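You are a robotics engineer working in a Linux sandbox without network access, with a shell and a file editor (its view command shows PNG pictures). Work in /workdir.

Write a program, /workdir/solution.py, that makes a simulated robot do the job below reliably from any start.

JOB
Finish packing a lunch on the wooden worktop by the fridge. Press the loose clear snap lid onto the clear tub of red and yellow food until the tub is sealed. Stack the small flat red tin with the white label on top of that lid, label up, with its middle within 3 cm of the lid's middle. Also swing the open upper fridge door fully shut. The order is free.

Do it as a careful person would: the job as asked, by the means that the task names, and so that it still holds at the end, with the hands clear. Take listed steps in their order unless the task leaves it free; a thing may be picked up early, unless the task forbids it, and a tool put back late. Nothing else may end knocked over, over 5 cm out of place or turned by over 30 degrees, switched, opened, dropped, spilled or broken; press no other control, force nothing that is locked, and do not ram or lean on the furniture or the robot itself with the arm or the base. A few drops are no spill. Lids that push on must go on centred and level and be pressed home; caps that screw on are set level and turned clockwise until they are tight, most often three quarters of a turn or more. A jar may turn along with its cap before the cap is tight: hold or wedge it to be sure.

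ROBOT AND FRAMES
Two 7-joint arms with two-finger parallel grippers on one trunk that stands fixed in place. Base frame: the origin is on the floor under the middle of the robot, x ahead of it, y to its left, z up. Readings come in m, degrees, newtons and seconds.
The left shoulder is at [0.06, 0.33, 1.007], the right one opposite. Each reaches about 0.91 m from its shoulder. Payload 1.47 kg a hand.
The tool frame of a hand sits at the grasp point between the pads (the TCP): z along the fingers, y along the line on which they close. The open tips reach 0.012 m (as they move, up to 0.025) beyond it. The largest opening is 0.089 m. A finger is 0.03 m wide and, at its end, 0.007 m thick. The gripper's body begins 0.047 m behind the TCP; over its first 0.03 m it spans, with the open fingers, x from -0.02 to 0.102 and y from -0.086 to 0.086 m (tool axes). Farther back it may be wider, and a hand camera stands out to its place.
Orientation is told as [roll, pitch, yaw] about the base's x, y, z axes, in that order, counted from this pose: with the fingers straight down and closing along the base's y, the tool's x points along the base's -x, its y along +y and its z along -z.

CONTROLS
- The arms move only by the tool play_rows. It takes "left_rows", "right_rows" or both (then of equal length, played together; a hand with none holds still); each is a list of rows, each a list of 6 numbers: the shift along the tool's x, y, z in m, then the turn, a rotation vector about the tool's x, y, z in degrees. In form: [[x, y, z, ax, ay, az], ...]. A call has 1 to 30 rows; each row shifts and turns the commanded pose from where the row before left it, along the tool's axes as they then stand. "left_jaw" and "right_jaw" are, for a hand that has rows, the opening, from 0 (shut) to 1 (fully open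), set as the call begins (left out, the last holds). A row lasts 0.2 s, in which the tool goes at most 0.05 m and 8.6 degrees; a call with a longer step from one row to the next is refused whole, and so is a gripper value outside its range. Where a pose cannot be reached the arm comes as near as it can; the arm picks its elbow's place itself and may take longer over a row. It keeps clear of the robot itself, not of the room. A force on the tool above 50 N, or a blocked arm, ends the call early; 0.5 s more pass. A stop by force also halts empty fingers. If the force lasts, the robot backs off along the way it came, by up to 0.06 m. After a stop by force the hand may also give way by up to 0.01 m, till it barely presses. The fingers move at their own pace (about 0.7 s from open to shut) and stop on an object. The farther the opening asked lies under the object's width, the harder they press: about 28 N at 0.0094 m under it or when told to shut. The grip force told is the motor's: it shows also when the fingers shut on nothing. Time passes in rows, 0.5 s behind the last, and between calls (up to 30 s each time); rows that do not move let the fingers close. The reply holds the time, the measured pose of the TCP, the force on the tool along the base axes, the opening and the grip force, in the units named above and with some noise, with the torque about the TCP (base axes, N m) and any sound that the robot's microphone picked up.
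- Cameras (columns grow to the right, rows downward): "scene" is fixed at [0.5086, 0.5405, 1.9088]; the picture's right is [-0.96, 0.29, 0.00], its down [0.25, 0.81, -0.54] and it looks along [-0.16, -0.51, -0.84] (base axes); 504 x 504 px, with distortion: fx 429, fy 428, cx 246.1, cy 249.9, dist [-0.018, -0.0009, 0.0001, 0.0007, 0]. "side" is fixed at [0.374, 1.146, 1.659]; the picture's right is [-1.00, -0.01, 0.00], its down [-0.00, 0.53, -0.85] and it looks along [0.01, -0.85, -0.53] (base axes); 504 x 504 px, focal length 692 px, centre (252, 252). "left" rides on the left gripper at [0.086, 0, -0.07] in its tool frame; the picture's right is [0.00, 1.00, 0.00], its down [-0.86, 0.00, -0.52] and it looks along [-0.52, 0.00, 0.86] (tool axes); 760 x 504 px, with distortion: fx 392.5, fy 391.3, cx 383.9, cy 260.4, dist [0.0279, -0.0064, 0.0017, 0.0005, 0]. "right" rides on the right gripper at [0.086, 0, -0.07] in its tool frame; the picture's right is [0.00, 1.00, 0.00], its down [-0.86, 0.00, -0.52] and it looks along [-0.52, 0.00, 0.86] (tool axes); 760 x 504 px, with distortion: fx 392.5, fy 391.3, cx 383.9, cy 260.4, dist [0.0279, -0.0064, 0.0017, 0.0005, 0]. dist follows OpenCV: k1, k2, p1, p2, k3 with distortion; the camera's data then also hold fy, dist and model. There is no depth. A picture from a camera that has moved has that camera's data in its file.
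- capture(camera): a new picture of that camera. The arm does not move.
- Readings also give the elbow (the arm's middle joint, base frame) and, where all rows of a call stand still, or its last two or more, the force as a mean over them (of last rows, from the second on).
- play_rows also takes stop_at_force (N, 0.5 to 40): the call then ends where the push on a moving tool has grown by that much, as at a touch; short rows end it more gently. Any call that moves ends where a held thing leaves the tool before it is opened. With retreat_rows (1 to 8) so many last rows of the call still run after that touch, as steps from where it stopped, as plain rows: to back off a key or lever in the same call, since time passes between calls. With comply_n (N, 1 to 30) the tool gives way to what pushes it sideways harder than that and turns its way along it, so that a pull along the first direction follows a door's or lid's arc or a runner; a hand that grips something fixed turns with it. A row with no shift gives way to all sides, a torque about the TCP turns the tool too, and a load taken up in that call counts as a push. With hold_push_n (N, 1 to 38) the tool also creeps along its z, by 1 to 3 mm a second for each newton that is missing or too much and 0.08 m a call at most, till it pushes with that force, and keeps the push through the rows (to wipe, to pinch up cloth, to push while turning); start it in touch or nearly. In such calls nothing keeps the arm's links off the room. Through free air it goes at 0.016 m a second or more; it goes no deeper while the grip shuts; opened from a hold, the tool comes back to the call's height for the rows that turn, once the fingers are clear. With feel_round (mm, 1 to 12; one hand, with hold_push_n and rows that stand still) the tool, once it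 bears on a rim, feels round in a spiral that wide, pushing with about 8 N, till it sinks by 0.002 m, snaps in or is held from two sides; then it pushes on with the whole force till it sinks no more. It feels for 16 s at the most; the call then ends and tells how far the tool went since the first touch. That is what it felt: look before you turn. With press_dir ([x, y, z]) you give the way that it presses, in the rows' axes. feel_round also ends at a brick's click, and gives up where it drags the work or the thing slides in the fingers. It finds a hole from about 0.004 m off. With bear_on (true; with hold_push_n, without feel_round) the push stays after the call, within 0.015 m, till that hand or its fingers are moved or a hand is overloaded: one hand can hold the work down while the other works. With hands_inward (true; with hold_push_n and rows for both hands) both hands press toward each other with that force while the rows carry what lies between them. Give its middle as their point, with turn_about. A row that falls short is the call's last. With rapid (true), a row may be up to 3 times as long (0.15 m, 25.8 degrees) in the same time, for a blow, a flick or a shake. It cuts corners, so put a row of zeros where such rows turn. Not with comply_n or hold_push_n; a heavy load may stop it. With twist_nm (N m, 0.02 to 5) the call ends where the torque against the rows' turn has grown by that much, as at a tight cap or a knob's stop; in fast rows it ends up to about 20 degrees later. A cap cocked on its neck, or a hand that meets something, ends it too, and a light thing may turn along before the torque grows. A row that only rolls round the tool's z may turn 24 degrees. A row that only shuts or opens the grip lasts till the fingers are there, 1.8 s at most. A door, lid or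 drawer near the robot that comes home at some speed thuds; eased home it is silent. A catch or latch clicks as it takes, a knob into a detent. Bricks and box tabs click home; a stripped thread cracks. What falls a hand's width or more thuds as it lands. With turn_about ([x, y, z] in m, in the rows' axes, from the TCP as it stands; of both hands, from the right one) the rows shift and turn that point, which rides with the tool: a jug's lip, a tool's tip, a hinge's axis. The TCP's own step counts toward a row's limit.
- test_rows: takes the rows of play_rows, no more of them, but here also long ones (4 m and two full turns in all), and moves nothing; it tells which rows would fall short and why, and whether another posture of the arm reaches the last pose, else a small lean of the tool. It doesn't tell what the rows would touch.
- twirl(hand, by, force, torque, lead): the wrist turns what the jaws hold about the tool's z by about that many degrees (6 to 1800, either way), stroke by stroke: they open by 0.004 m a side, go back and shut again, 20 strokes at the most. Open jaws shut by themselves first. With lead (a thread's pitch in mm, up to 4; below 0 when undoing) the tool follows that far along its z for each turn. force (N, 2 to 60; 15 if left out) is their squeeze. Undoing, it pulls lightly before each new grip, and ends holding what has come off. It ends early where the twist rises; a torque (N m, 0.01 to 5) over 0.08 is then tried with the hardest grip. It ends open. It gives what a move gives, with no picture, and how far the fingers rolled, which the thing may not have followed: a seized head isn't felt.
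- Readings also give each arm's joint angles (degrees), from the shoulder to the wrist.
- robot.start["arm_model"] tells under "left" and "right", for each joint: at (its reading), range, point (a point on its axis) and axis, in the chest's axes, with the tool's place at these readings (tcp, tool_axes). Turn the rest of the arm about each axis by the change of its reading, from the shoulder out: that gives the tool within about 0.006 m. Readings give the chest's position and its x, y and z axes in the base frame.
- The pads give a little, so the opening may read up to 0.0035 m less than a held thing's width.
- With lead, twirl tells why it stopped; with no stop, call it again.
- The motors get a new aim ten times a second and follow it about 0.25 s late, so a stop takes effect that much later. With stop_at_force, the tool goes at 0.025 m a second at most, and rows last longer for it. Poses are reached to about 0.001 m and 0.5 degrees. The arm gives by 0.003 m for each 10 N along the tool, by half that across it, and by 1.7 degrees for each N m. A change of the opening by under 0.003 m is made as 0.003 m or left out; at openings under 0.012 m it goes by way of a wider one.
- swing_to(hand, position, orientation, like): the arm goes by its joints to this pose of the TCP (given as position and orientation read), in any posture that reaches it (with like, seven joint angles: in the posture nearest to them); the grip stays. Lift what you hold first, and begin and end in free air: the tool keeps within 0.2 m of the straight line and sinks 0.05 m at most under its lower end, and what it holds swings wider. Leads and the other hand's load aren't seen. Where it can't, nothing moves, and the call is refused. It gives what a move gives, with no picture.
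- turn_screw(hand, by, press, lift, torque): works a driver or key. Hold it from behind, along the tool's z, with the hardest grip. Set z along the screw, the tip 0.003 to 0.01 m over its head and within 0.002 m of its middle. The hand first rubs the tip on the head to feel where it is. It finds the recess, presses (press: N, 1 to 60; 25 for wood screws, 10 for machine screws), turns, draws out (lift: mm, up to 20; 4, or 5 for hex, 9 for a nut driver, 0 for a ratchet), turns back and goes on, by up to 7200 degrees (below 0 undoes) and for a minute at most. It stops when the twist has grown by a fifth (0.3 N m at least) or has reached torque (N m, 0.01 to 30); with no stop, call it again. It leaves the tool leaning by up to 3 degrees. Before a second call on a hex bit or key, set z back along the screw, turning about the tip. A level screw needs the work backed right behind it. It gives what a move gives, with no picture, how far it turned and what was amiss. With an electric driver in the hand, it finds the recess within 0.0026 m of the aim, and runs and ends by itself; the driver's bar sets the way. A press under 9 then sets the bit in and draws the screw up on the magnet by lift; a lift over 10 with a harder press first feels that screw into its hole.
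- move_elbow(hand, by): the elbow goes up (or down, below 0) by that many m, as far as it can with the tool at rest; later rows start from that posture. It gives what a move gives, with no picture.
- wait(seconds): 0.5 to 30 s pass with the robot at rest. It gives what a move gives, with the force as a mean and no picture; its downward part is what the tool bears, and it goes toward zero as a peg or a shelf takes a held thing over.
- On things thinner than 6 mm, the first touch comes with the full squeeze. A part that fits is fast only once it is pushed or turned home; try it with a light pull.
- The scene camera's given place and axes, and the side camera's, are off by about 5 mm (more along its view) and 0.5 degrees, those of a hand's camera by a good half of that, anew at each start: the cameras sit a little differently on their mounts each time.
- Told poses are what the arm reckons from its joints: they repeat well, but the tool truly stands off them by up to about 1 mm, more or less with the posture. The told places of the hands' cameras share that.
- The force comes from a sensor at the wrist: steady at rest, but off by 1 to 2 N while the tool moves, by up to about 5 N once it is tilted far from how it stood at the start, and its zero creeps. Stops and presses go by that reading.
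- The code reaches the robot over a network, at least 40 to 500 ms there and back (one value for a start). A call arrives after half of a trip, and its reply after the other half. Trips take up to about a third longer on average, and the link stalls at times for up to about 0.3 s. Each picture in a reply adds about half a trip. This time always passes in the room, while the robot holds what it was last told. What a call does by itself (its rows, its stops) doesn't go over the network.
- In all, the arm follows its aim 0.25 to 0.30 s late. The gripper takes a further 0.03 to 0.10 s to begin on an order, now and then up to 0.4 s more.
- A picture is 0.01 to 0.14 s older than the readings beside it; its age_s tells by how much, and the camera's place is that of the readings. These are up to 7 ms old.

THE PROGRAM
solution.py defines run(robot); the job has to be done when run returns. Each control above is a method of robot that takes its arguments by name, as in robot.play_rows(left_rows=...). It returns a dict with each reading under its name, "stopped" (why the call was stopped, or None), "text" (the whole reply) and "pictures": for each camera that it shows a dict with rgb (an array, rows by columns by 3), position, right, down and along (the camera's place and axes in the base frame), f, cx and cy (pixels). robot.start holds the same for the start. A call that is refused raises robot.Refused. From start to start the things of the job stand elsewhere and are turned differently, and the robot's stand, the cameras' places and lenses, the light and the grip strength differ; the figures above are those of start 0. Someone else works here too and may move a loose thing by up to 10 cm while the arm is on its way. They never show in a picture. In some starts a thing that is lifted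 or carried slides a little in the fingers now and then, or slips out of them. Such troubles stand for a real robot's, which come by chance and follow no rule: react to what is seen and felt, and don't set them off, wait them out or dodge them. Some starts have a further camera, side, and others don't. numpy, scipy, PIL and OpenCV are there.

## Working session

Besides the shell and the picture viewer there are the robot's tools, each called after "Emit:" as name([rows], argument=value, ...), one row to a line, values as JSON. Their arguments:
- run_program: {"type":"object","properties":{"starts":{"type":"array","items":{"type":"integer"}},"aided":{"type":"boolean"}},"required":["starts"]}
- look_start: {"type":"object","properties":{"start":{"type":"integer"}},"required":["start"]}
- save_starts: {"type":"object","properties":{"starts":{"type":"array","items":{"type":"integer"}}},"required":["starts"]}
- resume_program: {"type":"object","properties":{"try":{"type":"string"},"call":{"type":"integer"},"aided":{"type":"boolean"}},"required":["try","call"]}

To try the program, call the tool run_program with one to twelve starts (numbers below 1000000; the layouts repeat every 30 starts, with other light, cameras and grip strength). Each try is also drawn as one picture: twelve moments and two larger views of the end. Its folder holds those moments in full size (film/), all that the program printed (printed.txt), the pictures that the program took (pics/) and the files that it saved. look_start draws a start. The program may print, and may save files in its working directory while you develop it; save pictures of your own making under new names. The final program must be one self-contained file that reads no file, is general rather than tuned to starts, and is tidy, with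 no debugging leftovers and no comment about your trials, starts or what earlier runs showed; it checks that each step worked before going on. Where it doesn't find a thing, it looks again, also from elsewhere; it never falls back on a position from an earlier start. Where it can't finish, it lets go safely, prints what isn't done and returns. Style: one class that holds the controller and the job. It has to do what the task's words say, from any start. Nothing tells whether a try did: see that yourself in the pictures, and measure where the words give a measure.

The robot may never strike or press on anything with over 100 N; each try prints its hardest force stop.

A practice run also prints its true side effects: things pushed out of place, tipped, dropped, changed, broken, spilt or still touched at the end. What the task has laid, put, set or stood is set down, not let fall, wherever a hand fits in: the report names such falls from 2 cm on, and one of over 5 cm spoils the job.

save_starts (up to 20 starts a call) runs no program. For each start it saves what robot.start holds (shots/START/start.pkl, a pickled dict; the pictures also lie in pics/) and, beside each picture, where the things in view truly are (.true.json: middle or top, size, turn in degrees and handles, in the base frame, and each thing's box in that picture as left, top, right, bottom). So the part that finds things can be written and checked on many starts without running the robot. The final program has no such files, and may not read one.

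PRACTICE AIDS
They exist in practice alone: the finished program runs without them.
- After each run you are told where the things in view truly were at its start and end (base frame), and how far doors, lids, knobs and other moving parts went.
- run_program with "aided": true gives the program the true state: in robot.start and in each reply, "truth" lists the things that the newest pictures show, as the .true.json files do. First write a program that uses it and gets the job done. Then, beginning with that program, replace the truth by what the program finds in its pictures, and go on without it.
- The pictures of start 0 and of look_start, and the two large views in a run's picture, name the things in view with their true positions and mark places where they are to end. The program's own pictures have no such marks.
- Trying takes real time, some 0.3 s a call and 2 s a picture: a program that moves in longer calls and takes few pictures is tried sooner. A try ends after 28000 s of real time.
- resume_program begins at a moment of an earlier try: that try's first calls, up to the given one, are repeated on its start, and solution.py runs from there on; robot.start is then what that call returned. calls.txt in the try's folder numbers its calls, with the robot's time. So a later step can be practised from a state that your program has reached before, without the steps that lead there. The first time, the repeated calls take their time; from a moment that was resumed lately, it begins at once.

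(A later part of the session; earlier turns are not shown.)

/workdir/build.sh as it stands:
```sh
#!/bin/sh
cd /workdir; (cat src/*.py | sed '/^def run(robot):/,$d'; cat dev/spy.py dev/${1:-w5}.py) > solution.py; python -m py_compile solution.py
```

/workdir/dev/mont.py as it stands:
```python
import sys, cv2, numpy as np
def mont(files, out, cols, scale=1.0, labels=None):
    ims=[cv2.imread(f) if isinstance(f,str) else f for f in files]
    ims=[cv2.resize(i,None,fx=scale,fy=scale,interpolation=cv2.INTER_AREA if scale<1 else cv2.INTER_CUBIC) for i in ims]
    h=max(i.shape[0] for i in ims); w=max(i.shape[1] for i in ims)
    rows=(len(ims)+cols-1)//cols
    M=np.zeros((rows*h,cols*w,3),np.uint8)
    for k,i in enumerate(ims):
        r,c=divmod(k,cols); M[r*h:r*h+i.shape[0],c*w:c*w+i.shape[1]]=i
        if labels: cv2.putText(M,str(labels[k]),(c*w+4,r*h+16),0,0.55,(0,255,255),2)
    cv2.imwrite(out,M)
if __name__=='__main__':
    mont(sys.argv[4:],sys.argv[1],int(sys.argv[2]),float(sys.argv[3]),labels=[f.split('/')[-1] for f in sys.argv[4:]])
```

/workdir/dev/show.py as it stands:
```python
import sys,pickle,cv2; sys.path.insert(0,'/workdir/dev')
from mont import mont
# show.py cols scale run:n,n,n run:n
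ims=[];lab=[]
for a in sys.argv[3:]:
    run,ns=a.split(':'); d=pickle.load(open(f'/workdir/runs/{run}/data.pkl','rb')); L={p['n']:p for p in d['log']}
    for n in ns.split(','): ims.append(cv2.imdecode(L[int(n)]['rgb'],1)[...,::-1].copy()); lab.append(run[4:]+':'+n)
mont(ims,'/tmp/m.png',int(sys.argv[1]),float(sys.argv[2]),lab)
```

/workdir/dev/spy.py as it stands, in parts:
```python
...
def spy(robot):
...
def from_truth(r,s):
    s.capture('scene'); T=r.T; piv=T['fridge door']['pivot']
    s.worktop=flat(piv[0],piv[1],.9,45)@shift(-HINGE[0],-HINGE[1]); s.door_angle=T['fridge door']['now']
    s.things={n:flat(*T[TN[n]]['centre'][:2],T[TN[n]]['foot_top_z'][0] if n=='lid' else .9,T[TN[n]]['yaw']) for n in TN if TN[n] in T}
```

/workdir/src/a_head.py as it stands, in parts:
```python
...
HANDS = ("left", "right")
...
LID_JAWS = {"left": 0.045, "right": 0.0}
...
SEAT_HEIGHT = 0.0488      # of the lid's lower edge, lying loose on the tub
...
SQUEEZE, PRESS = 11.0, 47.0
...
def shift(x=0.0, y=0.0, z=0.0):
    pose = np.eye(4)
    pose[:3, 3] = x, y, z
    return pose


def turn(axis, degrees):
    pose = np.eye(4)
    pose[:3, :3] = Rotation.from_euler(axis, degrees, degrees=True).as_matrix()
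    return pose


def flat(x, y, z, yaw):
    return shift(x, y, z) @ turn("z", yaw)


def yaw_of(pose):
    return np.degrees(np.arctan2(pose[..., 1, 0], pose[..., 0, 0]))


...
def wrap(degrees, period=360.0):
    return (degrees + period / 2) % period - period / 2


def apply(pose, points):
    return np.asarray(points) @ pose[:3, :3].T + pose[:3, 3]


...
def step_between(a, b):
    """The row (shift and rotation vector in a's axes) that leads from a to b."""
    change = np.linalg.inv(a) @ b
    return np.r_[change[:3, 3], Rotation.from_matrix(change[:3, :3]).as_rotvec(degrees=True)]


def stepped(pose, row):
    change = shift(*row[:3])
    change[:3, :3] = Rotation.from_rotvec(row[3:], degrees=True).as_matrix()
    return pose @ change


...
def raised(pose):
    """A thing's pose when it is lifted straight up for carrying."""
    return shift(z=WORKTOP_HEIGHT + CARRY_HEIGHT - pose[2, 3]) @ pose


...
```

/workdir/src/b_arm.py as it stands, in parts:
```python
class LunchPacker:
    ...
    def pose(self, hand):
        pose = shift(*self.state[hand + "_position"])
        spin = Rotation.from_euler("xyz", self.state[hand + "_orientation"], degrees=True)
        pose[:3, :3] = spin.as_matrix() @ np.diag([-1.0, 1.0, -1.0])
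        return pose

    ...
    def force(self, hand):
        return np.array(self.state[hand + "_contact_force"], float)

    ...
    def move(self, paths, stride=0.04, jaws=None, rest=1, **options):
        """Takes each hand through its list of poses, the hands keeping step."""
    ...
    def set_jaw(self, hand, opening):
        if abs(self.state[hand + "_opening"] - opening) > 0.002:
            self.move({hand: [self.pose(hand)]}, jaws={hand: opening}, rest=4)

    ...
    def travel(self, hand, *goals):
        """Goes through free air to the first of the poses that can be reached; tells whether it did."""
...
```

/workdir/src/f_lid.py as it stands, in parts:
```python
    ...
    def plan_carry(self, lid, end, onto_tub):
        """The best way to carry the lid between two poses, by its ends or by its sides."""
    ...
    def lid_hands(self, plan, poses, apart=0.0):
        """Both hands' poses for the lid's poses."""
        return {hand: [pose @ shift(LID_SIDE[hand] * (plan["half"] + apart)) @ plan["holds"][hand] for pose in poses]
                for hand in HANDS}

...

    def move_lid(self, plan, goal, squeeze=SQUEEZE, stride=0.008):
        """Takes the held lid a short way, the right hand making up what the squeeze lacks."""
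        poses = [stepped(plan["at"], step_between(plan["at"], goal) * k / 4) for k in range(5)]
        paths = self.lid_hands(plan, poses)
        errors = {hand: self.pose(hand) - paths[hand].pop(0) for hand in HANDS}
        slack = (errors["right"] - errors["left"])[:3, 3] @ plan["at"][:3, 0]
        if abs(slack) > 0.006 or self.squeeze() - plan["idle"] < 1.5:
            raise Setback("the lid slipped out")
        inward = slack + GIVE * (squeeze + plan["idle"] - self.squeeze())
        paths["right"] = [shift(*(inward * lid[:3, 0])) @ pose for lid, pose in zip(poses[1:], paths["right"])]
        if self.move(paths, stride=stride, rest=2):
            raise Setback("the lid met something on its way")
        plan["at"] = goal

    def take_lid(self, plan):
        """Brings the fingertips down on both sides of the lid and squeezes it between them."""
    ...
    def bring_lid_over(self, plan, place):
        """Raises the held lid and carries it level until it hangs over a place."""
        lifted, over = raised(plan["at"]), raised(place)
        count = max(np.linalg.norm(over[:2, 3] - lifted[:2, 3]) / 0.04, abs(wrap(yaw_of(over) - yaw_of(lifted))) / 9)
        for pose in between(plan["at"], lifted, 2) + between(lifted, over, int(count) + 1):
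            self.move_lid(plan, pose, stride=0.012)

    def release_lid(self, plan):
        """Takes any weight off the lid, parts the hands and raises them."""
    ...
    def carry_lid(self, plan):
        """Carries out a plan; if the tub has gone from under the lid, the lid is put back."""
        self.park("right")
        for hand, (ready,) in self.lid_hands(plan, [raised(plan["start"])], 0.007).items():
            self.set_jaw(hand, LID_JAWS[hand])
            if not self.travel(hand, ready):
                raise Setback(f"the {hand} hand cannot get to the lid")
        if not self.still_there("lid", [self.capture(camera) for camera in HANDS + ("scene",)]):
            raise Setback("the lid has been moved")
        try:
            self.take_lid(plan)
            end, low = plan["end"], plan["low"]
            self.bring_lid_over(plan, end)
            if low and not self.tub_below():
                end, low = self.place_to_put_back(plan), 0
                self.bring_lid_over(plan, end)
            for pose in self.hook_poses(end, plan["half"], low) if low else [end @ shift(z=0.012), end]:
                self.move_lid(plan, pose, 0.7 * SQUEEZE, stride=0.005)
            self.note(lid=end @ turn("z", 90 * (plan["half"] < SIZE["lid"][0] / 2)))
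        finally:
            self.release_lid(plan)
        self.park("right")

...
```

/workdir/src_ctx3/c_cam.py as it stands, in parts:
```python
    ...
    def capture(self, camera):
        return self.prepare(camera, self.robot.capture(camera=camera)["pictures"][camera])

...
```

Emit:
run_program(starts=[120,133], aided=true)

```text
start 120: the program ran to its end; ended at 815 s after 431 calls; force stops 0; side effects: none; picture: runs/024_start120/film.png
truly, at the start (base frame, m): fridge door middle [0.669, -0.622, 1.262], turned to 35.0 degrees (shut 0.0, open 112.0); food tub middle [0.486, 0.165, 0.927], turned -132.0 degrees; tea tin middle [0.55, 0.073, 0.913], turned 70.0 degrees; lid middle [0.332, 0.332, 0.905], turned 45.0 degrees
truly, at the end (base frame, m): fridge door middle [0.755, -0.471, 1.262], turned to 0.0 degrees (shut 0.0, open 112.0); food tub middle [0.472, 0.163, 0.927], turned -132.0 degrees; tea tin middle [0.476, 0.16, 0.97], turned 70.0 degrees; lid middle [0.472, 0.163, 0.952], turned 48.0 degrees; bin bag roll middle [0.605, 0.293, 0.922], turned 135.0 degrees
truly, parts that move: fridge door turns from 0 (shut) to 112 (open) degrees: 35 at the start, -0 to 35 on the way, 0 at the end; minute timer knob turns from 0 (shut) to 300 (open) degrees: 0 at the start, 0 to 0 on the way, 0 at the end; contact grill lid turns from 0 (shut) to 98 (open) degrees: -0 at the start, -0 to -0 on the way, -0 at the end
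Setback (seal the tub): the lid did not snap on
Setback (stack the tin): the tin or the lid could not be measured
Setback (stack the tin): the tin has been moved
Setback (stack the tin): the tin has been moved
Setback (stack the tin): the tin has been moved
NOT DONE (stack the tin): the tin has been moved

start 133: the program ran to its end; ended at 482 s after 270 calls; force stops 0; side effects: none; picture: runs/024_start133/film.png
truly, at the start (base frame, m): fridge door middle [0.669, -0.622, 1.262], turned to 35.0 degrees (shut 0.0, open 112.0); food tub middle [0.53, 0.133, 0.927], turned 138.0 degrees; tea tin middle [0.694, 0.085, 0.913], turned 37.0 degrees; lid middle [0.332, 0.332, 0.905], turned 45.0 degrees
truly, at the end (base frame, m): fridge door middle [0.755, -0.471, 1.262], turned to 0.0 degrees (shut 0.0, open 112.0); food tub middle [0.526, 0.129, 0.927], turned 138.0 degrees; tea tin middle [0.528, 0.127, 0.97], turned 36.0 degrees; lid middle [0.526, 0.129, 0.952], turned -43.0 degrees; bin bag roll middle [0.67, 0.358, 0.922], turned 135.0 degrees
truly, parts that move: fridge door turns from 0 (shut) to 112 (open) degrees: 35 at the start, -0 to 35 on the way, 0 at the end; minute timer knob turns from 0 (shut) to 300 (open) degrees: 0 at the start, 0 to 0 on the way, 0 at the end; warming drawer knob turns from 0 (shut) to 80 (open) degrees: 0 at the start, 0 to 0 on the way, 0 at the end
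Setback (stack the tin): the tin is not to be seen where it was
Setback (stack the tin): the tin is not to be seen where it was
Setback (stack the tin): the tin has been moved
Setback (stack the tin): the tin is not to be seen where it was
NOT DONE (stack the tin): the tin is not to be seen where it was
```

```bash
cd /workdir; cat > dev/lg.sh <<'EOF'
#!/bin/sh
# lg.sh run from to : compact log without swings
awk -v a=$2 -v b=$3 '{ if ($1 ~ /^[0-9]+$/) n=$1; if (n>=a && n<=b) print }' /workdir/runs/$1/log.txt | grep -v 'swing_to  *[lr] .*o0.[0-9]*   dq' | sed 's/attempt>//; s/seal_tub>//; s/stack_tin>//; s/carry_lid>//; s/>move play_rows//; s/food tub/tub/; s/tea tin/tin/; s/ \[0.9, 0.9[0-9]*\]//g; s/, /,/g; s/stopped in row/STOP/; s/>capture//; s/: the force on the tool changed.*//' | cut -c1-${4:-170}
EOF
chmod +x dev/lg.sh; dev/lg.sh 024_start120 55 110 | grep -v 'search\|look left'
```

```text
55 tub_below left tub [0.486,0.165,0.927] -132.0 t0 tin [0.55,0.073,0.913] 70.0 t0 lid [0.484,0.165,0.992] 48.0 t1 [0.984,0.999]
56 tub_below right tub [0.486,0.165,0.927] -132.0 t0 tin [0.55,0.073,0.913] 70.0 t0 lid [0.484,0.165,0.992] 48.0 t1 [0.984,0.999]
57 tub_below scene tub [0.486,0.165,0.927] -132.0 t0 tin [0.55,0.073,0.913] 70.0 t0 lid [0.484,0.165,0.992] 48.0 t1 [0.984,0.999]
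   # food_shift [0.    0.006] true [0.0015 0.0011]
58 t110 move_lid  l [0.562,0.25,0.9827] F[5.4,7.5,-1.5] o0.0452 r [0.4256,0.1013,1.0299] F[-5.2,-7.9,2.4] o0.0000   
59 t112 move_lid  l [0.5638,0.2508,0.9739] F[5.1,7.3,-1.1] o0.0452 r [0.4262,0.1024,1.0169] F[-4.7,-7.4,1.8] o0.0000   
60 t114 move_lid  l [0.555,0.2425,0.9739] F[5.2,6.8,-0.9] o0.0452 r [0.418,0.093,1.017] F[-4.8,-7.2,2.3] o0.0000   
61 t117 move_lid  l [0.5536,0.2391,0.9767] F[4.2,6.3,0.4] o0.0452 r [0.4135,0.0868,0.9891] F[-3.9,-6.6,1.1] o0.0000   
62 t119 move_lid  l [0.5532,0.2396,0.9786] F[3.9,7.1,2.4] o0.0456 r [0.4129,0.0876,0.9788] F[-4.4,-6.8,2.0] o0.0000   
63 t121 release_lid  l [0.5562,0.2411,0.976] F[0.0,-0.2,0.1] o0.0452 r [0.4088,0.0843,0.9792] F[0.0,0.4,0.1] o0.0000   
64 t123 release_lid  l [0.5567,0.2406,1.0261] F[0.2,0.0,0.3] o0.0452 r [0.4078,0.0841,1.0297] F[0.4,0.2,0.3] o0.0000   
68 t132 press_lid>set_jaw  l [0.5568,0.2405,1.0261] F[0.2,-0.1,0.1] o0.0000   
   # refine lid [0.4813 0.1606 0.9488] 46.9 c0.91
76 press_lid left tub [0.484,0.163,0.927] -132.0 t0 tin [0.55,0.073,0.913] 70.0 t0 lid [0.481,0.161,0.957] 47.0 t3 [0.946,0.968]
77 t147 press_lid>lower  l [0.481,0.161,0.9975] F[0.1,0.2,0.2] o0.0000   
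78 t149 press_lid>lower {'stop_at_force': 3} l [0.4814,0.1608,0.9862] F[0.0,0.1,1.4] o0.0000 STOP 5 (left hand)
79 t150 press_lid  l [0.4814,0.1607,0.9843] F[-1.1,0.5,4.2] o0.0000   
80 t151 press_lid  l [0.4814,0.1606,0.984] F[-2.1,0.9,9.8] o0.0000   
81 t153 press_lid  l [0.4816,0.1604,0.9838] F[-2.4,1.1,14.8] o0.0000   
82 t154 press_lid  l [0.4817,0.1606,0.9834] F[-2.4,1.4,19.1] o0.0000   
83 t156 press_lid  l [0.4818,0.1606,0.9833] F[-3.5,2.4,24.9] o0.0000   
84 t157 press_lid  l [0.4818,0.1607,0.9832] F[-4.1,2.6,31.0] o0.0000   
85 t158 press_lid  l [0.4818,0.1608,0.9832] F[-2.3,1.1,35.8] o0.0000   
86 t160 press_lid  l [0.4818,0.1609,0.9831] F[-3.0,1.4,41.4] o0.0000   
87 t161 press_lid  l [0.4818,0.161,0.9831] F[-3.4,1.8,45.7] o0.0000   
88 t162 press_lid  l [0.4818,0.161,0.9831] F[-1.2,1.5,44.6] o0.0000   
89 t164 press_lid  l [0.4817,0.1611,0.983] F[0.6,1.0,45.4] o0.0000   
90 t165 press_lid  l [0.4817,0.1611,0.983] F[0.0,1.4,46.9] o0.0000   
91 t167 press_lid  l [0.4796,0.1619,0.9834] F[4.8,-1.2,19.6] o0.0000   
92 t169 press_lid  l [0.4768,0.1627,1.0188] F[-0.3,-0.1,0.0] o0.0000   
   # refine lid [0.4759 0.163  0.9488] 47.2 c0.92
   # plan half 0.09 psi 47>57 [0.3806 0.2852 0.9   ] low 0 gap 0.031 [-0. -0.  0.] [-3. -0. 90.]
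99 t181 set_jaw  l [0.4713,0.1965,1.0825] F[0.1,0.1,0.5] o0.0452   
105 capture left tub [0.479,0.165,0.927] -132.0 t0 tin [0.55,0.073,0.913] 70.0 t0 lid [0.476,0.163,0.955] 47.0 t2 [0.947,0.963]
106 capture right tub [0.479,0.165,0.927] -132.0 t0 tin [0.55,0.073,0.913] 70.0 t0 lid [0.476,0.163,0.955] 47.0 t2 [0.947,0.963]
107 capture scene tub [0.479,0.165,0.927] -132.0 t0 tin [0.55,0.073,0.913] 70.0 t0 lid [0.476,0.163,0.955] 47.0 t2 [0.947,0.963]
108 t195 take_lid  l [0.5514,0.2451,0.9945] F[-0.1,0.3,0.2] o0.0452 r [0.4032,0.0865,0.9954] F[0.4,0.2,0.3] o0.0000   
109 t197 take_lid {'stop_at_force': 5} l [0.5526,0.2455,0.9734] F[0.1,0.0,0.2] o0.0452 r [0.4044,0.0857,0.9755] F[0.3,0.2,0.7] o0.0000   
110 t198 take_lid  l [0.5482,0.242,0.9744] F[-0.2,0.0,-0.1] o0.0452 r [0.4083,0.0898,0.976] F[-0.1,-0.2,0.5] o0.0000   
```

```bash
cd /workdir; grep -n 'snap\|food_shift' runs/024_start*/log.txt | cut -c1-200; n=$(grep -m1 'tin plan' -n runs/024_start133/log.txt | cut -d: -f1); tail -n +$((n-6)) runs/024_start133/log.txt | grep -v swing_to | head -48 | sed 's/attempt>//; s/stack_tin>//; s/>move play_rows//; s/food tub/tub/; s/tea tin/tin/; s/ \[0.9, 0.9[0-9]*\]//g; s/, /,/g' | cut -c1-180
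```

```text
runs/024_start120/log.txt:75:   # food_shift [0.    0.006] true [0.0015 0.0011]
runs/024_start120/log.txt:207:   # food_shift [0.    0.003] true [0.001  0.0008]
runs/024_start120/log.txt:237:194 t354 attempt>seal_tub>press_lid>move play_rows  l [0.4743, 0.161, 0.9807] F[-2.4, 2.0, 31.7] o0.0000  snap 
runs/024_start133/log.txt:78:   # food_shift [0.003 0.003] true [-0.0002 -0.0001]
runs/024_start133/log.txt:109:88 t148 attempt>seal_tub>press_lid>move play_rows  l [0.5271, 0.128, 0.9809] F[-6.2, 2.0, 31.5] o0.0000  snap 
92 measure>look>capture left tub [0.526,0.129,0.927] 138.0 t0 tin [0.694,0.085,0.913] 37.0 t0 lid [0.526,0.129,0.952] -43.0 t0 [0.947,0.957]
95 measure>look>capture left tub [0.526,0.129,0.927] 138.0 t0 tin [0.694,0.085,0.913] 37.0 t0 lid [0.526,0.129,0.952] -43.0 t0 [0.947,0.957]
   # search tin [0.6952 0.0855 0.9   ] 40.4 score 0.76
   # refine tin [0.6931 0.0844 0.9   ] 36.4 c0.93
   # tin plan left 0.066 gap 0.0162 [ 0. 12. 90.]
97 t163 take_tin>set_jaw  l [0.6827,0.1216,1.051] F[-0.2,0.3,0.0] o0.0780   
101 take_tin>capture left tub [0.526,0.129,0.927] 138.0 t0 tin [0.694,0.085,0.913] 37.0 t0 lid [0.526,0.129,0.952] -43.0 t0 [0.947,0.957]
   # search tin [0.6961 0.0874 0.9   ] 35.4 score 0.62
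102 t171 take_tin  l [0.6925,0.086,0.9613] F[-0.4,0.2,-0.1] o0.0780   
103 t173 take_tin {'stop_at_force': 5} l [0.6913,0.0858,0.9271] F[-0.1,0.2,0.1] o0.0780   
104 t176 take_tin  l [0.6913,0.0858,0.9275] F[-0.8,0.6,1.0] o0.0660   
105 t178 bring_tin_over  l [0.6919,0.0863,1.0118] F[-0.3,0.3,-0.3] o0.0660   
106 t181 bring_tin_over  l [0.5252,0.1292,1.0113] F[-0.2,0.4,-0.6] o0.0660   
107 capture left tub [0.526,0.129,0.927] 138.0 t0 tin [0.527,0.127,0.997] 36.0 t0 [0.984,1.01] lid [0.526,0.129,0.952] -43.0 t0 [0.947,0.957]
108 capture scene tub [0.526,0.129,0.927] 138.0 t0 tin [0.527,0.127,0.997] 36.0 t0 [0.984,1.01] lid [0.526,0.129,0.952] -43.0 t0 [0.947,0.957]
   # search lid [0.5332 0.1281 0.9488] 136.3 score 0.18
109 t184 release_tin>lower {'stop_at_force': 3} l [0.5262,0.129,0.9842] F[-0.3,0.4,0.2] o0.0660 stopped in row 9 (left hand): the force on the tool changed by as much as was asked;
110 t186 release_tin>set_jaw  l [0.5261,0.129,0.9842] F[-0.2,0.3,-0.1] o0.0780   
111 t188 release_tin  l [0.5257,0.1297,1.0445] F[-0.4,0.4,-0.2] o0.0780   
114 measure>look>capture left tub [0.526,0.129,0.927] 138.0 t0 tin [0.528,0.127,0.97] 36.0 t0 [0.957,0.983] lid [0.526,0.129,0.952] -43.0 t0 [0.947,0.957]
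117 measure>look>capture left tub [0.526,0.129,0.927] 138.0 t0 tin [0.528,0.127,0.97] 36.0 t0 [0.957,0.983] lid [0.526,0.129,0.952] -43.0 t0 [0.947,0.957]
119 measure>look>capture left tub [0.526,0.129,0.927] 138.0 t0 tin [0.528,0.127,0.97] 36.0 t0 [0.957,0.983] lid [0.526,0.129,0.952] -43.0 t0 [0.947,0.957]
122 measure>look>capture left tub [0.526,0.129,0.927] 138.0 t0 tin [0.528,0.127,0.97] 36.0 t0 [0.957,0.983] lid [0.526,0.129,0.952] -43.0 t0 [0.947,0.957]
   # search tin [0.5542 0.0741 0.9582] 50.6 score 0.13
123 t204 survey>set_jaw  l [0.501,0.1022,1.0821] F[-0.3,0.6,0.0] o0.0000   
127 survey>look>capture left tub [0.526,0.129,0.927] 138.0 t0 tin [0.528,0.127,0.97] 36.0 t0 [0.957,0.983] lid [0.526,0.129,0.952] -43.0 t0 [0.947,0.957]
129 survey>look>capture left tub [0.526,0.129,0.927] 138.0 t0 tin [0.528,0.127,0.97] 36.0 t0 [0.957,0.983] lid [0.526,0.129,0.952] -43.0 t0 [0.947,0.957]
132 survey>look>capture left tub [0.526,0.129,0.927] 138.0 t0 tin [0.528,0.127,0.97] 36.0 t0 [0.957,0.983] lid [0.526,0.129,0.952] -43.0 t0 [0.947,0.957]
   # search worktop [0.5162 0.2987 0.9   ] 45.5 score 0.60
   # search lid [0.3182 0.6347 0.9   ] 44.0 score 0.12
   # search lid [0.5252 0.1307 0.9488] 138.3 score 0.68
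   # search tub [0.8642 0.2117 0.9   ] 41.8 score 0.27
   # search tin [0.3032 0.5417 0.9   ] 45.5 score 0.16
   # search tin [0.5372 0.1217 0.9582] 126.4 score 0.14
   # search roll [0.6692 0.3647 0.9   ] 135.4 score 0.86
   # search caddy [0.7922 0.2177 0.9   ] 44.2 score 0.54
   # refine lid [0.5247 0.1297 0.9488] 137.3 c0.99 worktop [0.5162 0.2986 0.9   ] 44.9 c0.85
136 survey>look>capture left tub [0.526,0.129,0.927] 138.0 t0 tin [0.528,0.127,0.97] 36.0 t0 [0.957,0.983] lid [0.526,0.129,0.952] -43.0 t0 [0.947,0.957]
140 survey>look>capture left tub [0.526,0.129,0.927] 138.0 t0 tin [0.528,0.127,0.97] 36.0 t0 [0.957,0.983] lid [0.526,0.129,0.952] -43.0 t0 [0.947,0.957]
144 survey>look>capture left tub [0.526,0.129,0.927] 138.0 t0 tin [0.528,0.127,0.97] 36.0 t0 [0.957,0.983] lid [0.526,0.129,0.952] -43.0 t0 [0.947,0.957]
148 survey>look>capture left tub [0.526,0.129,0.927] 138.0 t0 tin [0.528,0.127,0.97] 36.0 t0 [0.957,0.983] lid [0.526,0.129,0.952] -43.0 t0 [0.947,0.957]
   # search worktop [0.5162 0.2986 0.9   ] 44.2 score 0.47
   # search lid [0.3152 0.6376 0.9   ] 44.0 score 0.17
   # search lid [0.5252 0.1306 0.9488] 138.3 score 0.74
   # search tub [0.7772 0.2296 0.9   ] 134.7 score 0.05
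   # search tin [0.5462 0.0886 0.9   ] 40.4 score 0.14
   # search tin [0.5402 0.1216 0.9582] 131.4 score 0.24
   # search roll [0.6752 0.3616 0.9   ] 135.4 score 0.88
```

```bash
cd /workdir; python dev/show.py 3 0.7 024_start133:101,107,114,117,127,132
```

```text
(no output)
```

View /tmp/m.png

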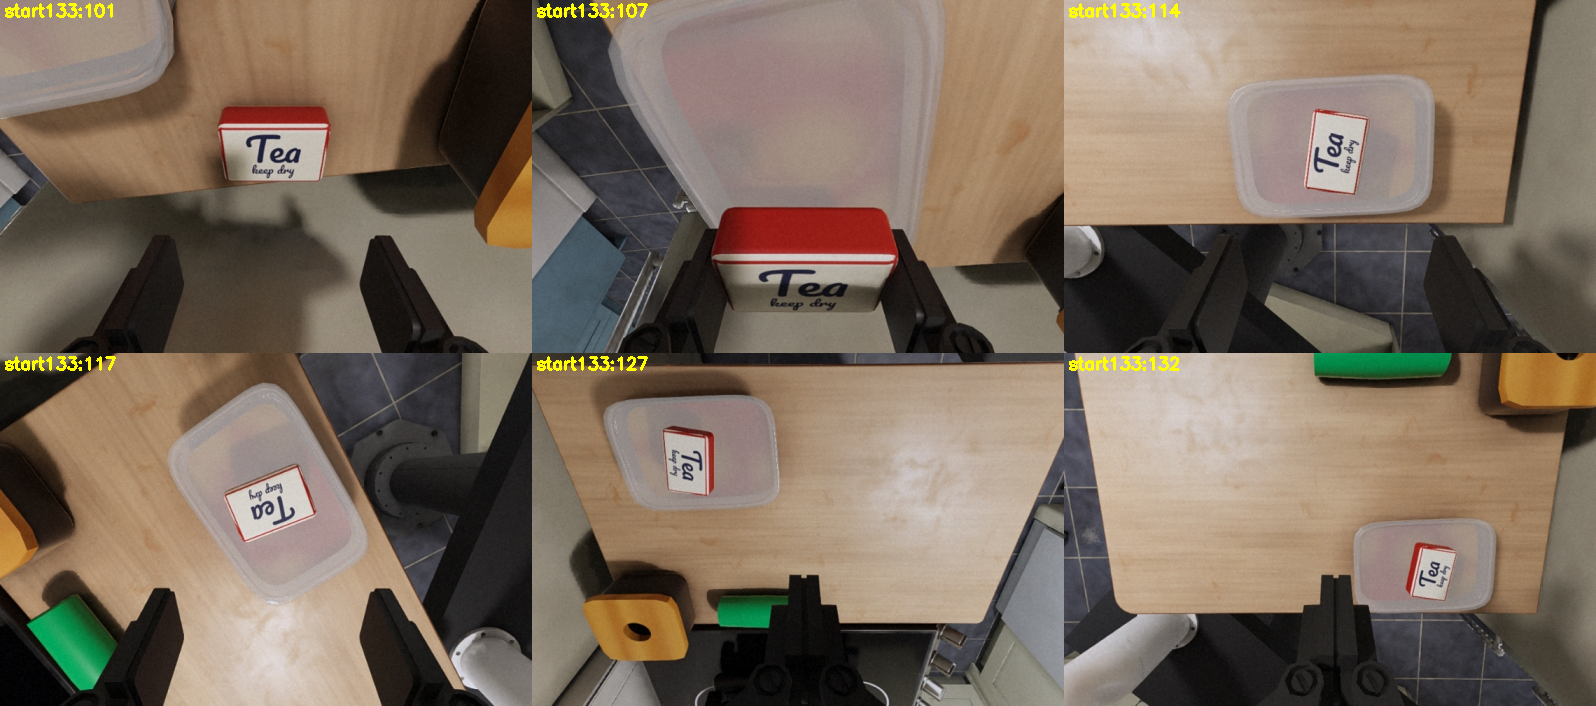

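```bash
cd /workdir; python - <<'EOF'
p='src/f_lid.py'; s=open(p).read()
old=s[s.index("    def move_lid("):s.index("        paths = self.lid_hands(plan, poses)\n        errors")]
s=s.replace(old,'''    def move_lid(self, plan, *goals, squeeze=SQUEEZE, stride=0.008):
        """Takes the held lid a short way, the right hand making up what the squeeze lacks."""
        poses = [plan["at"]]
        for goal in goals:
            poses += [stepped(poses[-1], step_between(poses[-1], goal) * k / 4) for k in range(1, 5)]
''')
s=s.replace('''        plan["at"] = goal
''','''        plan["at"] = goals[-1]
''')
s=s.replace("self.move_lid(plan, pose, 0.7 * SQUEEZE, stride=0.005)","self.move_lid(plan, pose, squeeze=0.7 * SQUEEZE, stride=0.005)")
open(p,'w').write(s)
EOF
cat > dev/w7.py <<'EOF'
def hk(seat,half,low,H):
    end=shift(low*(half-0.0045),0,0.0047)
    return [seat@shift(low*h[1]/1e3,(h[3] if len(h)>3 else 0)/1e3,h[2]/1e3)@end@turn('z',h[4] if len(h)>4 else 0)@turn('y',low*h[0])@np.linalg.inv(end) for h in H]
V={'B':[(12,9,12),(12,9,-1.5),(12,-5,-2.5),(4,-6,-2.5),(0,-6,-2)],
   'C':[(8,9,12),(8,9,-1.5),(8,-5,-2.5),(3,-7,-2.5),(0,-8,-2)],
   'D':[(12,9,12),(12,9,-1.5),(12,-5,-2.5),(4,-6,-2.5),(0,-6,-2),(0,-6,-2,5),(0,-6,-2,-5),(0,-6,-2,0)]}
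E=[(0,2,0),(-3,-2,0),(2,3.5,0),(0,-3.5,1),(-2,1,2),(0,-1,-2.5)]
def run(robot):
    r,s=spy(robot); s.still_there=lambda *a,**k:True; s.park=lambda h:None; s.tub_below=lambda:True
    s.capture=lambda c,f=s.capture:r.capture(camera='scene') if c=='scene' else None
    from_truth(r,s); s.door_angle=None
    plan,m=s.plan_carry(s.things['lid'],s.things['tub']@shift(z=SEAT_HEIGHT),True)
    for hand,(ready,) in s.lid_hands(plan,[raised(plan['start'])],.007).items(): s.set_jaw(hand,LID_JAWS[hand]); s.travel(hand,ready)
    s.take_lid(plan); s.bring_lid_over(plan,plan['end']); psi=yaw_of(plan['end']); half=plan['half']; low=1
    def see():
        r.capture(camera='right'); t,l=r.T['food tub'],r.T['lid']; y=psi+wrap(t['yaw']-psi,90); return flat(*t['centre'][:2],.9+SEAT_HEIGHT,y),l
    def rel(seat,l): return '%4.1f %4.1f y%2.0f t%d %s'%(*(apply(np.linalg.inv(seat),l['centre'])[:2]*1e3),wrap(l['yaw']-yaw_of(seat),90),l['tilt'],[round(1e3*z-900) for z in l['foot_top_z']])
    seat,l=see()
    for name,H in V.items():
        for e in E:
            aim=seat@flat(e[0]/1e3,e[1]/1e3,0,e[2]); s.move_lid(plan,raised(aim)); s.move_lid(plan,raised(aim)); seat,l=see(); a=rel(seat,l)
            P=hk(aim,half,low,H); s.move_lid(plan,P[0]); s.move_lid(plan,P[0]); s.move_lid(plan,*P[1:],stride=.004)
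            F=[s.force(h)[2] for h in HANDS]; seat,l=see(); print(name,low,e,'|',a,'|',rel(seat,l),F)
            s.move({h:[shift(z=.02)@s.pose(h)] for h in HANDS},stride=.005); plan['at']=shift(z=.02)@plan['at']; low=-low
    s.move_lid(plan,raised(seat)); s.bring_lid_over(plan,plan['start']); s.move_lid(plan,plan['start']); s.release_lid(plan)
EOF
./build.sh w7
```

```text
(no output)
```

Emit:
run_program(starts=[120], aided=true)

```text
start 120: the program crashed; ended at 13 s after 6 calls; force stops 1, the hardest at 50 N; side effects: none; picture: runs/025_start120/film.png
truly, at the start (base frame, m): fridge door middle [0.669, -0.622, 1.262], turned to 35.0 degrees (shut 0.0, open 112.0); food tub middle [0.486, 0.165, 0.927], turned -132.0 degrees; tea tin middle [0.55, 0.073, 0.913], turned 70.0 degrees; lid middle [0.332, 0.332, 0.905], turned 45.0 degrees
truly, at the end (base frame, m): fridge door middle [0.679, -0.588, 1.262], turned to 28.0 degrees (shut 0.0, open 112.0); food tub middle [0.486, 0.165, 0.927], turned -132.0 degrees; tea tin middle [0.55, 0.073, 0.913], turned 70.0 degrees; lid middle [0.332, 0.332, 0.905], turned 45.0 degrees; bin bag roll middle [0.605, 0.293, 0.922], turned 135.0 degrees; caddy lid middle [0.732, 0.152, 0.968], turned 45.0 degrees; tea bag caddy middle [0.732, 0.152, 0.931], turned 45.0 degrees
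truly, parts that move: fridge door turns from 0 (shut) to 112 (open) degrees: 35 at the start, 28 to 35 on the way, 28 at the end
Traceback (most recent call last):
  File "solution.py", line 1262, in run
    for hand,(ready,) in s.lid_hands(plan,[raised(plan['start'])],.007).items(): s.set_jaw(hand,LID_JAWS[hand]); s.travel(hand,ready)
                                                                                                                 ~~~~~~~~^^^^^^^^^^^^
  File "solution.py", line 449, in travel
    self.swing(hand, posture)
    ~~~~~~~~~~^^^^^^^^^^^^^^^
  File "solution.py", line 434, in swing
    raise Setback(f"the {hand} arm met something on its way")
<run_path>.Setback: the right arm met something on its way
```

```bash
cd /workdir; sed -i 's/from_truth(r,s); s.door_angle=None/from_truth(r,s)/' dev/w7.py; ./build.sh w7
```

```text
(no output)
```

Emit:
run_program(starts=[120], aided=true)

```text
start 120: the program ran to its end; ended at 385 s after 187 calls; force stops 0; side effects: food tub was pushed out of place; picture: runs/026_start120/film.png
truly, at the start (base frame, m): fridge door middle [0.669, -0.622, 1.262], turned to 35.0 degrees (shut 0.0, open 112.0); food tub middle [0.486, 0.165, 0.927], turned -132.0 degrees; tea tin middle [0.55, 0.073, 0.913], turned 70.0 degrees; lid middle [0.332, 0.332, 0.905], turned 45.0 degrees
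truly, at the end (base frame, m): fridge door middle [0.669, -0.622, 1.262], turned to 35.0 degrees (shut 0.0, open 112.0); food tub middle [0.496, 0.257, 0.927], turned -157.0 degrees; tea tin middle [0.55, 0.073, 0.913], turned 70.0 degrees; lid middle [0.337, 0.332, 0.905], turned 45.0 degrees; bin bag roll middle [0.607, 0.297, 0.922], turned 130.0 degrees; caddy lid middle [0.732, 0.152, 0.968], turned 45.0 degrees; tea bag caddy middle [0.732, 0.152, 0.931], turned 45.0 degrees
truly, parts that move: fridge door turns from 0 (shut) to 112 (open) degrees: 35 at the start, 35 to 35 on the way, 35 at the end; kettle lid turns from 0 (shut) to 82 (open) degrees: -0 at the start, -0 to -0 on the way, -0 at the end; minute timer knob turns from 0 (shut) to 300 (open) degrees: 0 at the start, 0 to 0 on the way, 0 at the end; contact grill lid turns from 0 (shut) to 98 (open) degrees: -0 at the start, -0 to -0 on the way, -0 at the end; warming drawer knob turns from 0 (shut) to 80 (open) degrees: -0 at the start, -0 to -0 on the way, -0 at the end
B 1 (0, 2, 0) |  0.1  2.8 y-0 t1 [84, 97] | -13.6 -76.2 y 4 t7 [38, 68] [np.float64(2.4), np.float64(2.2)]
B -1 (-3, -2, 0) | -3.5 -0.8 y 0 t7 [77, 103] | -5.6 -2.9 y-1 t2 [50, 65] [np.float64(6.1), np.float64(3.6)]
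B 1 (2, 3.5, 0) |  1.3  4.3 y 0 t2 [84, 100] | -0.1  2.8 y 1 t3 [47, 67] [np.float64(1.7), np.float64(7.6)]
B -1 (0, -3.5, 1) |  0.1 -2.8 y 1 t3 [83, 101] | -4.2 -0.4 y 4 t1 [51, 66] [np.float64(3.3), np.float64(4.1)]
B 1 (-2, 1, 2) | -1.5  1.3 y 2 t3 [83, 103] | -5.6 -0.5 y 2 t3 [46, 66] [np.float64(0.7), np.float64(3.8)]
B -1 (0, -1, -2.5) | -1.4 -0.1 y-3 t2 [84, 101] | -2.8 -2.9 y-7 t1 [52, 64] [np.float64(2.9), np.float64(5.3)]
C 1 (0, 2, 0) | -0.7  2.1 y 0 t2 [84, 101] | -5.7  1.3 y 0 t4 [46, 69] [np.float64(1.9), np.float64(4.8)]
C -1 (-3, -2, 0) | -4.2 -1.5 y 0 t3 [82, 104] | -2.8 -0.1 y 1 t2 [47, 65] [np.float64(0.2), np.float64(1.0)]
C 1 (2, 3.5, 0) |  1.3  4.3 y 0 t3 [83, 104] | -5.8  4.0 y 0 t4 [45, 70] [np.float64(0.6), np.float64(6.2)]
C -1 (0, -3.5, 1) | -1.3 -2.9 y 1 t4 [80, 106] | -2.2  0.4 y 6 t1 [52, 65] [np.float64(2.6), np.float64(6.1)]
C 1 (-2, 1, 2) | -3.8  1.7 y 2 t3 [83, 103] | -6.7  2.9 y 1 t4 [45, 70] [np.float64(1.7), np.float64(4.9)]
C -1 (0, -1, -2.5) | -0.8  0.6 y-3 t3 [83, 105] | -5.2  1.4 y 0 t3 [46, 66] [np.float64(1.2), np.float64(1.6)]
D 1 (0, 2, 0) | -1.0  2.0 y 0 t4 [81, 105] | -6.6  1.1 y 1 t13 [43, 99] [np.float64(2.4), np.float64(1.0)]
D -1 (-3, -2, 0) | -2.9 -4.0 y 0 t12 [84, 133] | -1.6 -2.5 y 4 t10 [48, 92] [np.float64(1.8), np.float64(-0.2)]
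D 1 (2, 3.5, 0) |  1.9  1.2 y 0 t12 [85, 132] | -3.9  1.3 y 0 t13 [44, 99] [np.float64(1.9), np.float64(1.7)]
D -1 (0, -3.5, 1) |  0.4 -5.0 y 1 t12 [82, 135] | -2.7 -3.1 y 6 t11 [49, 93] [np.float64(1.3), np.float64(-0.3)]
D 1 (-2, 1, 2) | -1.3 -0.4 y 2 t12 [84, 132] | -5.8 -0.5 y 3 t13 [43, 99] [np.float64(1.9), np.float64(1.0)]
D -1 (0, -1, -2.5) |  0.0 -2.2 y-3 t12 [83, 134] | -2.1 -2.4 y 0 t11 [47, 94] [np.float64(1.5), np.float64(-1.5)]
```

```bash
cd /workdir; for r in 011 012 013 014 015 016; do echo "== $r"; wc -l runs/${r}_start0/printed.txt; done; cat dev/e9.py | head -70; head -c 3500 runs/016_start0/printed.txt
```

```text
== 011
52 runs/011_start0/printed.txt
== 012
17 runs/012_start0/printed.txt
== 013
52 runs/013_start0/printed.txt
== 014
72 runs/014_start0/printed.txt
== 015
43 runs/015_start0/printed.txt
== 016
113 runs/016_start0/printed.txt
def run(robot):
    b=B(robot); H=('left','right')
    np.set_printoptions(precision=4,suppress=True,linewidth=200)
    b.cap('side')
    def Rz(a): return Rot.from_euler('z',a,degrees=True).as_matrix()
    def Ry(a): return Rot.from_euler('y',a,degrees=True).as_matrix()
    c0=np.array(b.truth['lid']['centre']); rel={h:(Rz(-45)@(b.pose(h)[0]-c0),Rz(-45)@b.pose(h)[1]) for h in H}
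    for h in H: rel[h][0][2]=0.0205
    def sh(tag):
        o=b.s; print(tag,'L',o['left_position'][2],o['left_contact_force'],'R',o['right_position'][2],o['right_contact_force'],o['stopped'] and o['stopped'][:60],o.get('heard'))
    def tr(tag=''):
        b.cap('side'); l=b.truth['lid']; t=b.truth['food tub']; d=Rz(-48)@(np.array(l['centre'])-t['centre'])*1000
        print('    ',tag,'lid-tub %.1f %.1f yaw %.0f'%(d[0],d[1],l['yaw']-t['yaw']-180),'tilt',l['tilt'],l['foot_top_z'],t['centre'],t['yaw'])
        return l['foot_top_z'][1]<.9595
    def to(c,Q,n,gap=0,**kw):
        a={}
        for h,sg in zip(H,(1,-1)):
            p,R=b.pose(h); a[h+'_rows']=b.rows(p,R,b.path(p,R,c+Q@(rel[h][0]+[sg*gap,0,0]),Q@rel[h][1],n=n))
        b.up(robot.play_rows(**a,**kw))
    T=np.array(b.truth['food tub']['centre']); T[2]=.974
    to(T,Rz(48),12,hands_inward=True,hold_push_n=8); sh('carry'); tr()
    for da,dw,dy,e in [(0,0,0,1),(2,2,0,1),(-2,-2,0,1),(0,0,2,1),(3,-3,-2,1),(-3,3,2,1),(0,0,0,-1),(2,2,0,-1),(-2,-2,0,-1),(0,0,2,-1),(3,-3,-2,-1),(-3,3,2,-1)]:
        t=b.truth['food tub']; T=np.array(t['centre']); ty=t['yaw']+180
        G=T+Rz(ty)@[da,dw,0]/1000; G[2]=.9535; Y=Rz(ty+dy)
        def hook(tilt,out,up):
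            Q=Y@Ry(e*tilt); P=G+Y@[e*(.0855+out),0,up]; return P-Q@[e*.0855,0,0],Q
        print('OFF',da,dw,dy,e)
        to(*hook(12,.008,.010),6,hands_inward=True,hold_push_n=8); 
        to(*hook(12,.008,.001),4); sh('  low')
        to(*hook(12,-.004,.001),8); sh('  slid'); tr('slid')
        to(*hook(4,-.004,.001),6); sh('  half')
        to(*hook(0,-.003,.0005),6); sh('  level'); tr('level')
        if max(b.s[h+'_contact_force'][2] for h in H)>3: to(*hook(0,-.003,.004),3); sh('  eased'); up=.004
        else: up=.0005
        to(*hook(0,-.003,up),3,gap=.008); ok=tr('released'); print('   OK' if ok else '   FAIL')
        l=b.truth['lid']; C=np.array(l['centre'])
        to(C,Rz(l['yaw']),3,gap=.004)
        z=[[0]*6]*8
        b.up(robot.play_rows(left_rows=z,right_rows=z,hands_inward=True,hold_push_n=8))
        C[2]=.966
        to(C,Rz(l['yaw']),4,hands_inward=True,hold_push_n=8)
carry L 0.9946 [6.6, 5.0, 0.1] R 0.9935 [-5.9, -5.0, 0.1] None None
      lid-tub 0.7 0.7 yaw 0 tilt 1 [0.967, 0.979] [0.486, 0.165, 0.927] -132.0
OFF 0 0 0 1
  low L 0.9704 [4.1, 4.6, -1.3] R 1.0141 [-4.2, -5.1, 1.7] None None
  slid L 0.97 [3.5, 3.9, -0.9] R 1.0137 [-2.9, -3.5, 0.9] None None
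     slid lid-tub 0.7 0.7 yaw 0 tilt 12 [0.949, 0.995] [0.484, 0.163, 0.927] -132.0
  half L 0.9737 [2.2, 3.4, -0.4] R 0.9884 [-2.1, -3.8, 0.3] None None
  level L 0.9748 [2.8, 3.8, 0.4] R 0.9749 [-2.5, -4.3, 1.5] None None
     level lid-tub 0.7 0.7 yaw 0 tilt 1 [0.948, 0.96] [0.484, 0.162, 0.927] -132.0
     released lid-tub -0.7 0.7 yaw -1 tilt 0 [0.949, 0.958] [0.484, 0.162, 0.927] -132.0
   OK
OFF 2 2 0 1
  low L 0.9703 [5.1, 3.7, -0.9] R 1.0145 [-5.2, -4.0, 1.2] None None
  slid L 0.9711 [4.9, 3.6, 0.5] R 1.014 [-4.0, -3.1, 1.2] None None
     slid lid-tub 1.5 1.3 yaw 1 tilt 12 [0.948, 0.997] [0.482, 0.161, 0.927] -133.0
  half L 0.9746 [4.5, 4.1, 1.5] R 0.988 [-3.9, -3.4, 0.6] None None
  level L 0.9748 [5.4, 4.0, 1.6] R 0.9773 [-5.4, -5.1, 4.8] None None
     level lid-tub 1.6 2.8 yaw 0 tilt 2 [0.948, 0.964] [0.482, 0.16, 0.927] -132.0
  eased L 0.9776 [5.4, 4.1, 0.5] R 0.9762 [-5.3, -3.8, 2.7] None None
     released lid-tub -1.3 2.9 yaw 0 tilt 2 [0.948, 0.964] [0.482, 0.16, 0.927] -132.0
   FAIL
OFF -2 -2 0 1
  low L 0.9706 [3.4, 4.1, -0.8] R 1.0145 [-2.8, -4.2, 1.3] None None
  slid L 0.9698 [2.9, 4.5, -0.9] R 1.0148 [-2.4, -4.3, 0.8] None None
     slid lid-tub 0.0 0.0 yaw 0 tilt 12 [0.946, 0.997] [0.48, 0.155, 0.927] -132.0
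  half L 0.974 [2.5, 3.7, -0.2] R 0.9879 [-2.5, -4.0, 0.4] None None
  level L 0.9753 [3.3, 3.7, 0.3] R 0.9756 [-3.2, -3.8, 2.5] None None
     level lid-tub 0.0 0.0 yaw 0 tilt 0 [0.948, 0.959] [0.48, 0.154, 0.927] -132.0
     released lid-tub -0.7 0.7 yaw 0 tilt 0 [0.949, 0.958] [0.48, 0.154, 0.927] -132.0
   OK
OFF 0 0 2 1
  low L 0.9703 [3.9, 5.0, -1.1] R 1.0152 [-4.0, -5.4, 1.5] None None
  slid L 0.9708 [5.0, 4.6, -1.4] R 1.0135 [-4.4, -4.3, 1.3] None None
     slid lid-tub 1.4 -0.1 yaw 1 tilt 12 [0.949, 0.997] [0.478, 0.151, 0.927] -131.0
  half L 0.9739 [2.6, 4.1, -0.4] R 0.9876 [-2.7, -3.8, 0.4] None None
  level L 0.9755 [3.4, 3.2, 0.5] R 0.9746 [-2.6, -4.0, -0.3] None None
     level lid-tub -0.7 0.7 yaw 1 tilt 1 [0.949, 0.962] [0.479, 0.151, 0.927] -131.0
     released lid-tub -0.7 0.7 yaw 0 tilt 0 [0.949, 0.958] [0.479, 0.151, 0.927] -131.0
   OK
OFF 3 -3 -2 1
  low L 0.9703 [4.4, 3.3, -1.1] R 1.0146 [-4.5, -3.4, 1.5] None None
  slid L 0.9704 [4.9, 3.8, -1.3] R 1.0137 [-4.3, -3.5, 1.2] None None
     slid lid-tub 1.9 -3.6 yaw -1 tilt 12 [0.949, 0.997] [0.478, 0.151, 0.927] -131.0
  half L 0.9739 [5.4, 4.4, 0.0] R 0.9874 [-4.9, -4.6, 0.5] None None
  level L 0.9751 [5.5, 4.5, 0.3] R 0.9758 [-5.9, -4.5, 2.8] None None
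     level lid-tub 1.3 -2.9 yaw -2 tilt 3 [0.949, 0.964] [0.478, 0.15, 0.927] -131.0
     released lid-tub -1.6 -2.8 yaw -2 tilt 2 [0.949, 0.963] [0.478, 0.15, 0.927] -131.0
   FAIL
OFF -3 3 2 1
  low L 0.9706 [4.0, 6.6, -1.3] R 1.0148 [-3.9, -7.1, 1.9] None None
  slid L 0.9691 [3.9, 6.7, -1.4] R 1.0125 [-3.5, -6.9, 1.7] None None
     slid lid-tub 1.6 2.8 yaw 1 tilt 11 [0.948, 0.994] [0.472, 0.145, 0.927] -132.0
  half L 0.974 [3.7, 6.9, -0.5] R 0.9879 [-4.1, -7.1, 0.9] None None
  level L 0.9757 [5.6, 8.3, -0.1] R 0.9789 [-6.1, -9.6, 8.2] None None
     level lid-tub 1.6 2.8 yaw 2 tilt 2 [0.949, 0.965] [0.472, 0.145, 0.927] -132.0
  eased L 0.9781 [5.9, 10.1, 0.1] R 0.9782 [-7.9, -10.4,
```

```bash
cd /workdir; dev/lg.sh 026_start120 17 34 200
```

```text
17 t36 take_lid wait  l [0.4066,0.4064,0.9276] F[6.3,8.2,-0.1] o0.0448 r [0.2583,0.2608,0.9276] F[-7.0,-8.5,3.2] o0.0000   
18 t38 bring_lid_over>move_lid  l [0.4064,0.4064,0.9697] F[6.4,7.8,-0.5] o0.0448 r [0.2586,0.2605,0.9685] F[-6.5,-8.1,0.2] o0.0000   
19 t40 bring_lid_over>move_lid  l [0.4058,0.4066,1.0125] F[6.0,8.5,-0.5] o0.0448 r [0.2578,0.2608,1.0128] F[-6.2,-8.2,0.3] o0.0000   
20 t42 bring_lid_over>move_lid  l [0.4324,0.3792,1.0124] F[6.8,8.3,-0.1] o0.0448 r [0.2853,0.2328,1.012] F[-7.2,-7.8,0.2] o0.0000   
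21 t44 bring_lid_over>move_lid  l [0.4563,0.3526,1.0122] F[6.7,8.1,0.0] o0.0448 r [0.3111,0.2041,1.0127] F[-7.0,-8.0,0.0] o0.0000   
22 t46 bring_lid_over>move_lid  l [0.4813,0.3247,1.0128] F[7.0,8.4,-0.1] o0.0448 r [0.3381,0.175,1.0122] F[-6.8,-8.5,0.1] o0.0000   
23 t48 bring_lid_over>move_lid  l [0.507,0.2974,1.0117] F[6.6,7.4,0.0] o0.0448 r [0.3641,0.1476,1.0131] F[-6.8,-7.4,0.4] o0.0000   
24 t50 bring_lid_over>move_lid  l [0.5312,0.2711,1.013] F[6.8,7.3,0.0] o0.0448 r [0.3905,0.1191,1.0124] F[-6.3,-7.3,0.4] o0.0000   
25 t52 bring_lid_over>move_lid  l [0.5568,0.2436,1.0119] F[6.0,6.8,-0.1] o0.0448 r [0.4173,0.0903,1.0134] F[-6.0,-6.8,0.0] o0.0000   
26 see right tub [0.486,0.165,0.927] -132.0 t0 tin [0.55,0.073,0.913] 70.0 t0 lid [0.485,0.165,0.991] 48.0 t1 [0.985,0.997]
27 t54 move_lid  l [0.5546,0.2445,1.0128] F[5.9,7.2,-0.1] o0.0448 r [0.4152,0.0915,1.0122] F[-6.1,-7.1,0.8] o0.0000   
28 t56 move_lid  l [0.5553,0.2449,1.0124] F[6.3,7.9,-0.4] o0.0448 r [0.4159,0.0922,1.0122] F[-6.5,-7.8,0.4] o0.0000   
29 see right tub [0.486,0.165,0.927] -132.0 t0 tin [0.55,0.073,0.913] 70.0 t0 lid [0.484,0.167,0.99] 48.0 t1 [0.984,0.997]
30 t59 move_lid  l [0.5632,0.2543,0.9826] F[8.1,8.9,-2.1] o0.0448 r [0.4267,0.1058,1.0285] F[-7.9,-9.5,2.7] o0.0000   
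31 t61 move_lid  l [0.5635,0.2538,0.9837] F[6.6,7.8,-1.7] o0.0448 r [0.4271,0.1041,1.0271] F[-6.4,-7.9,2.3] o0.0000   
32 t66 move_lid  l [0.5515,0.2393,0.9778] F[6.5,8.5,2.4] o0.0452 r [0.4113,0.0873,0.9732] F[-5.3,-7.8,2.2] o0.0000   
33 see right tub [0.438,0.227,0.927] -137.0 t0 tin [0.55,0.073,0.913] 70.0 t0 lid [0.48,0.162,0.953] 47.0 t7 [0.938,0.968]
34 t68 move play_rows  l [0.5509,0.2394,0.9964] F[5.7,8.3,0.1] o0.0448 r [0.4106,0.0873,0.9919] F[-5.6,-8.4,-0.2] o0.0000   
```

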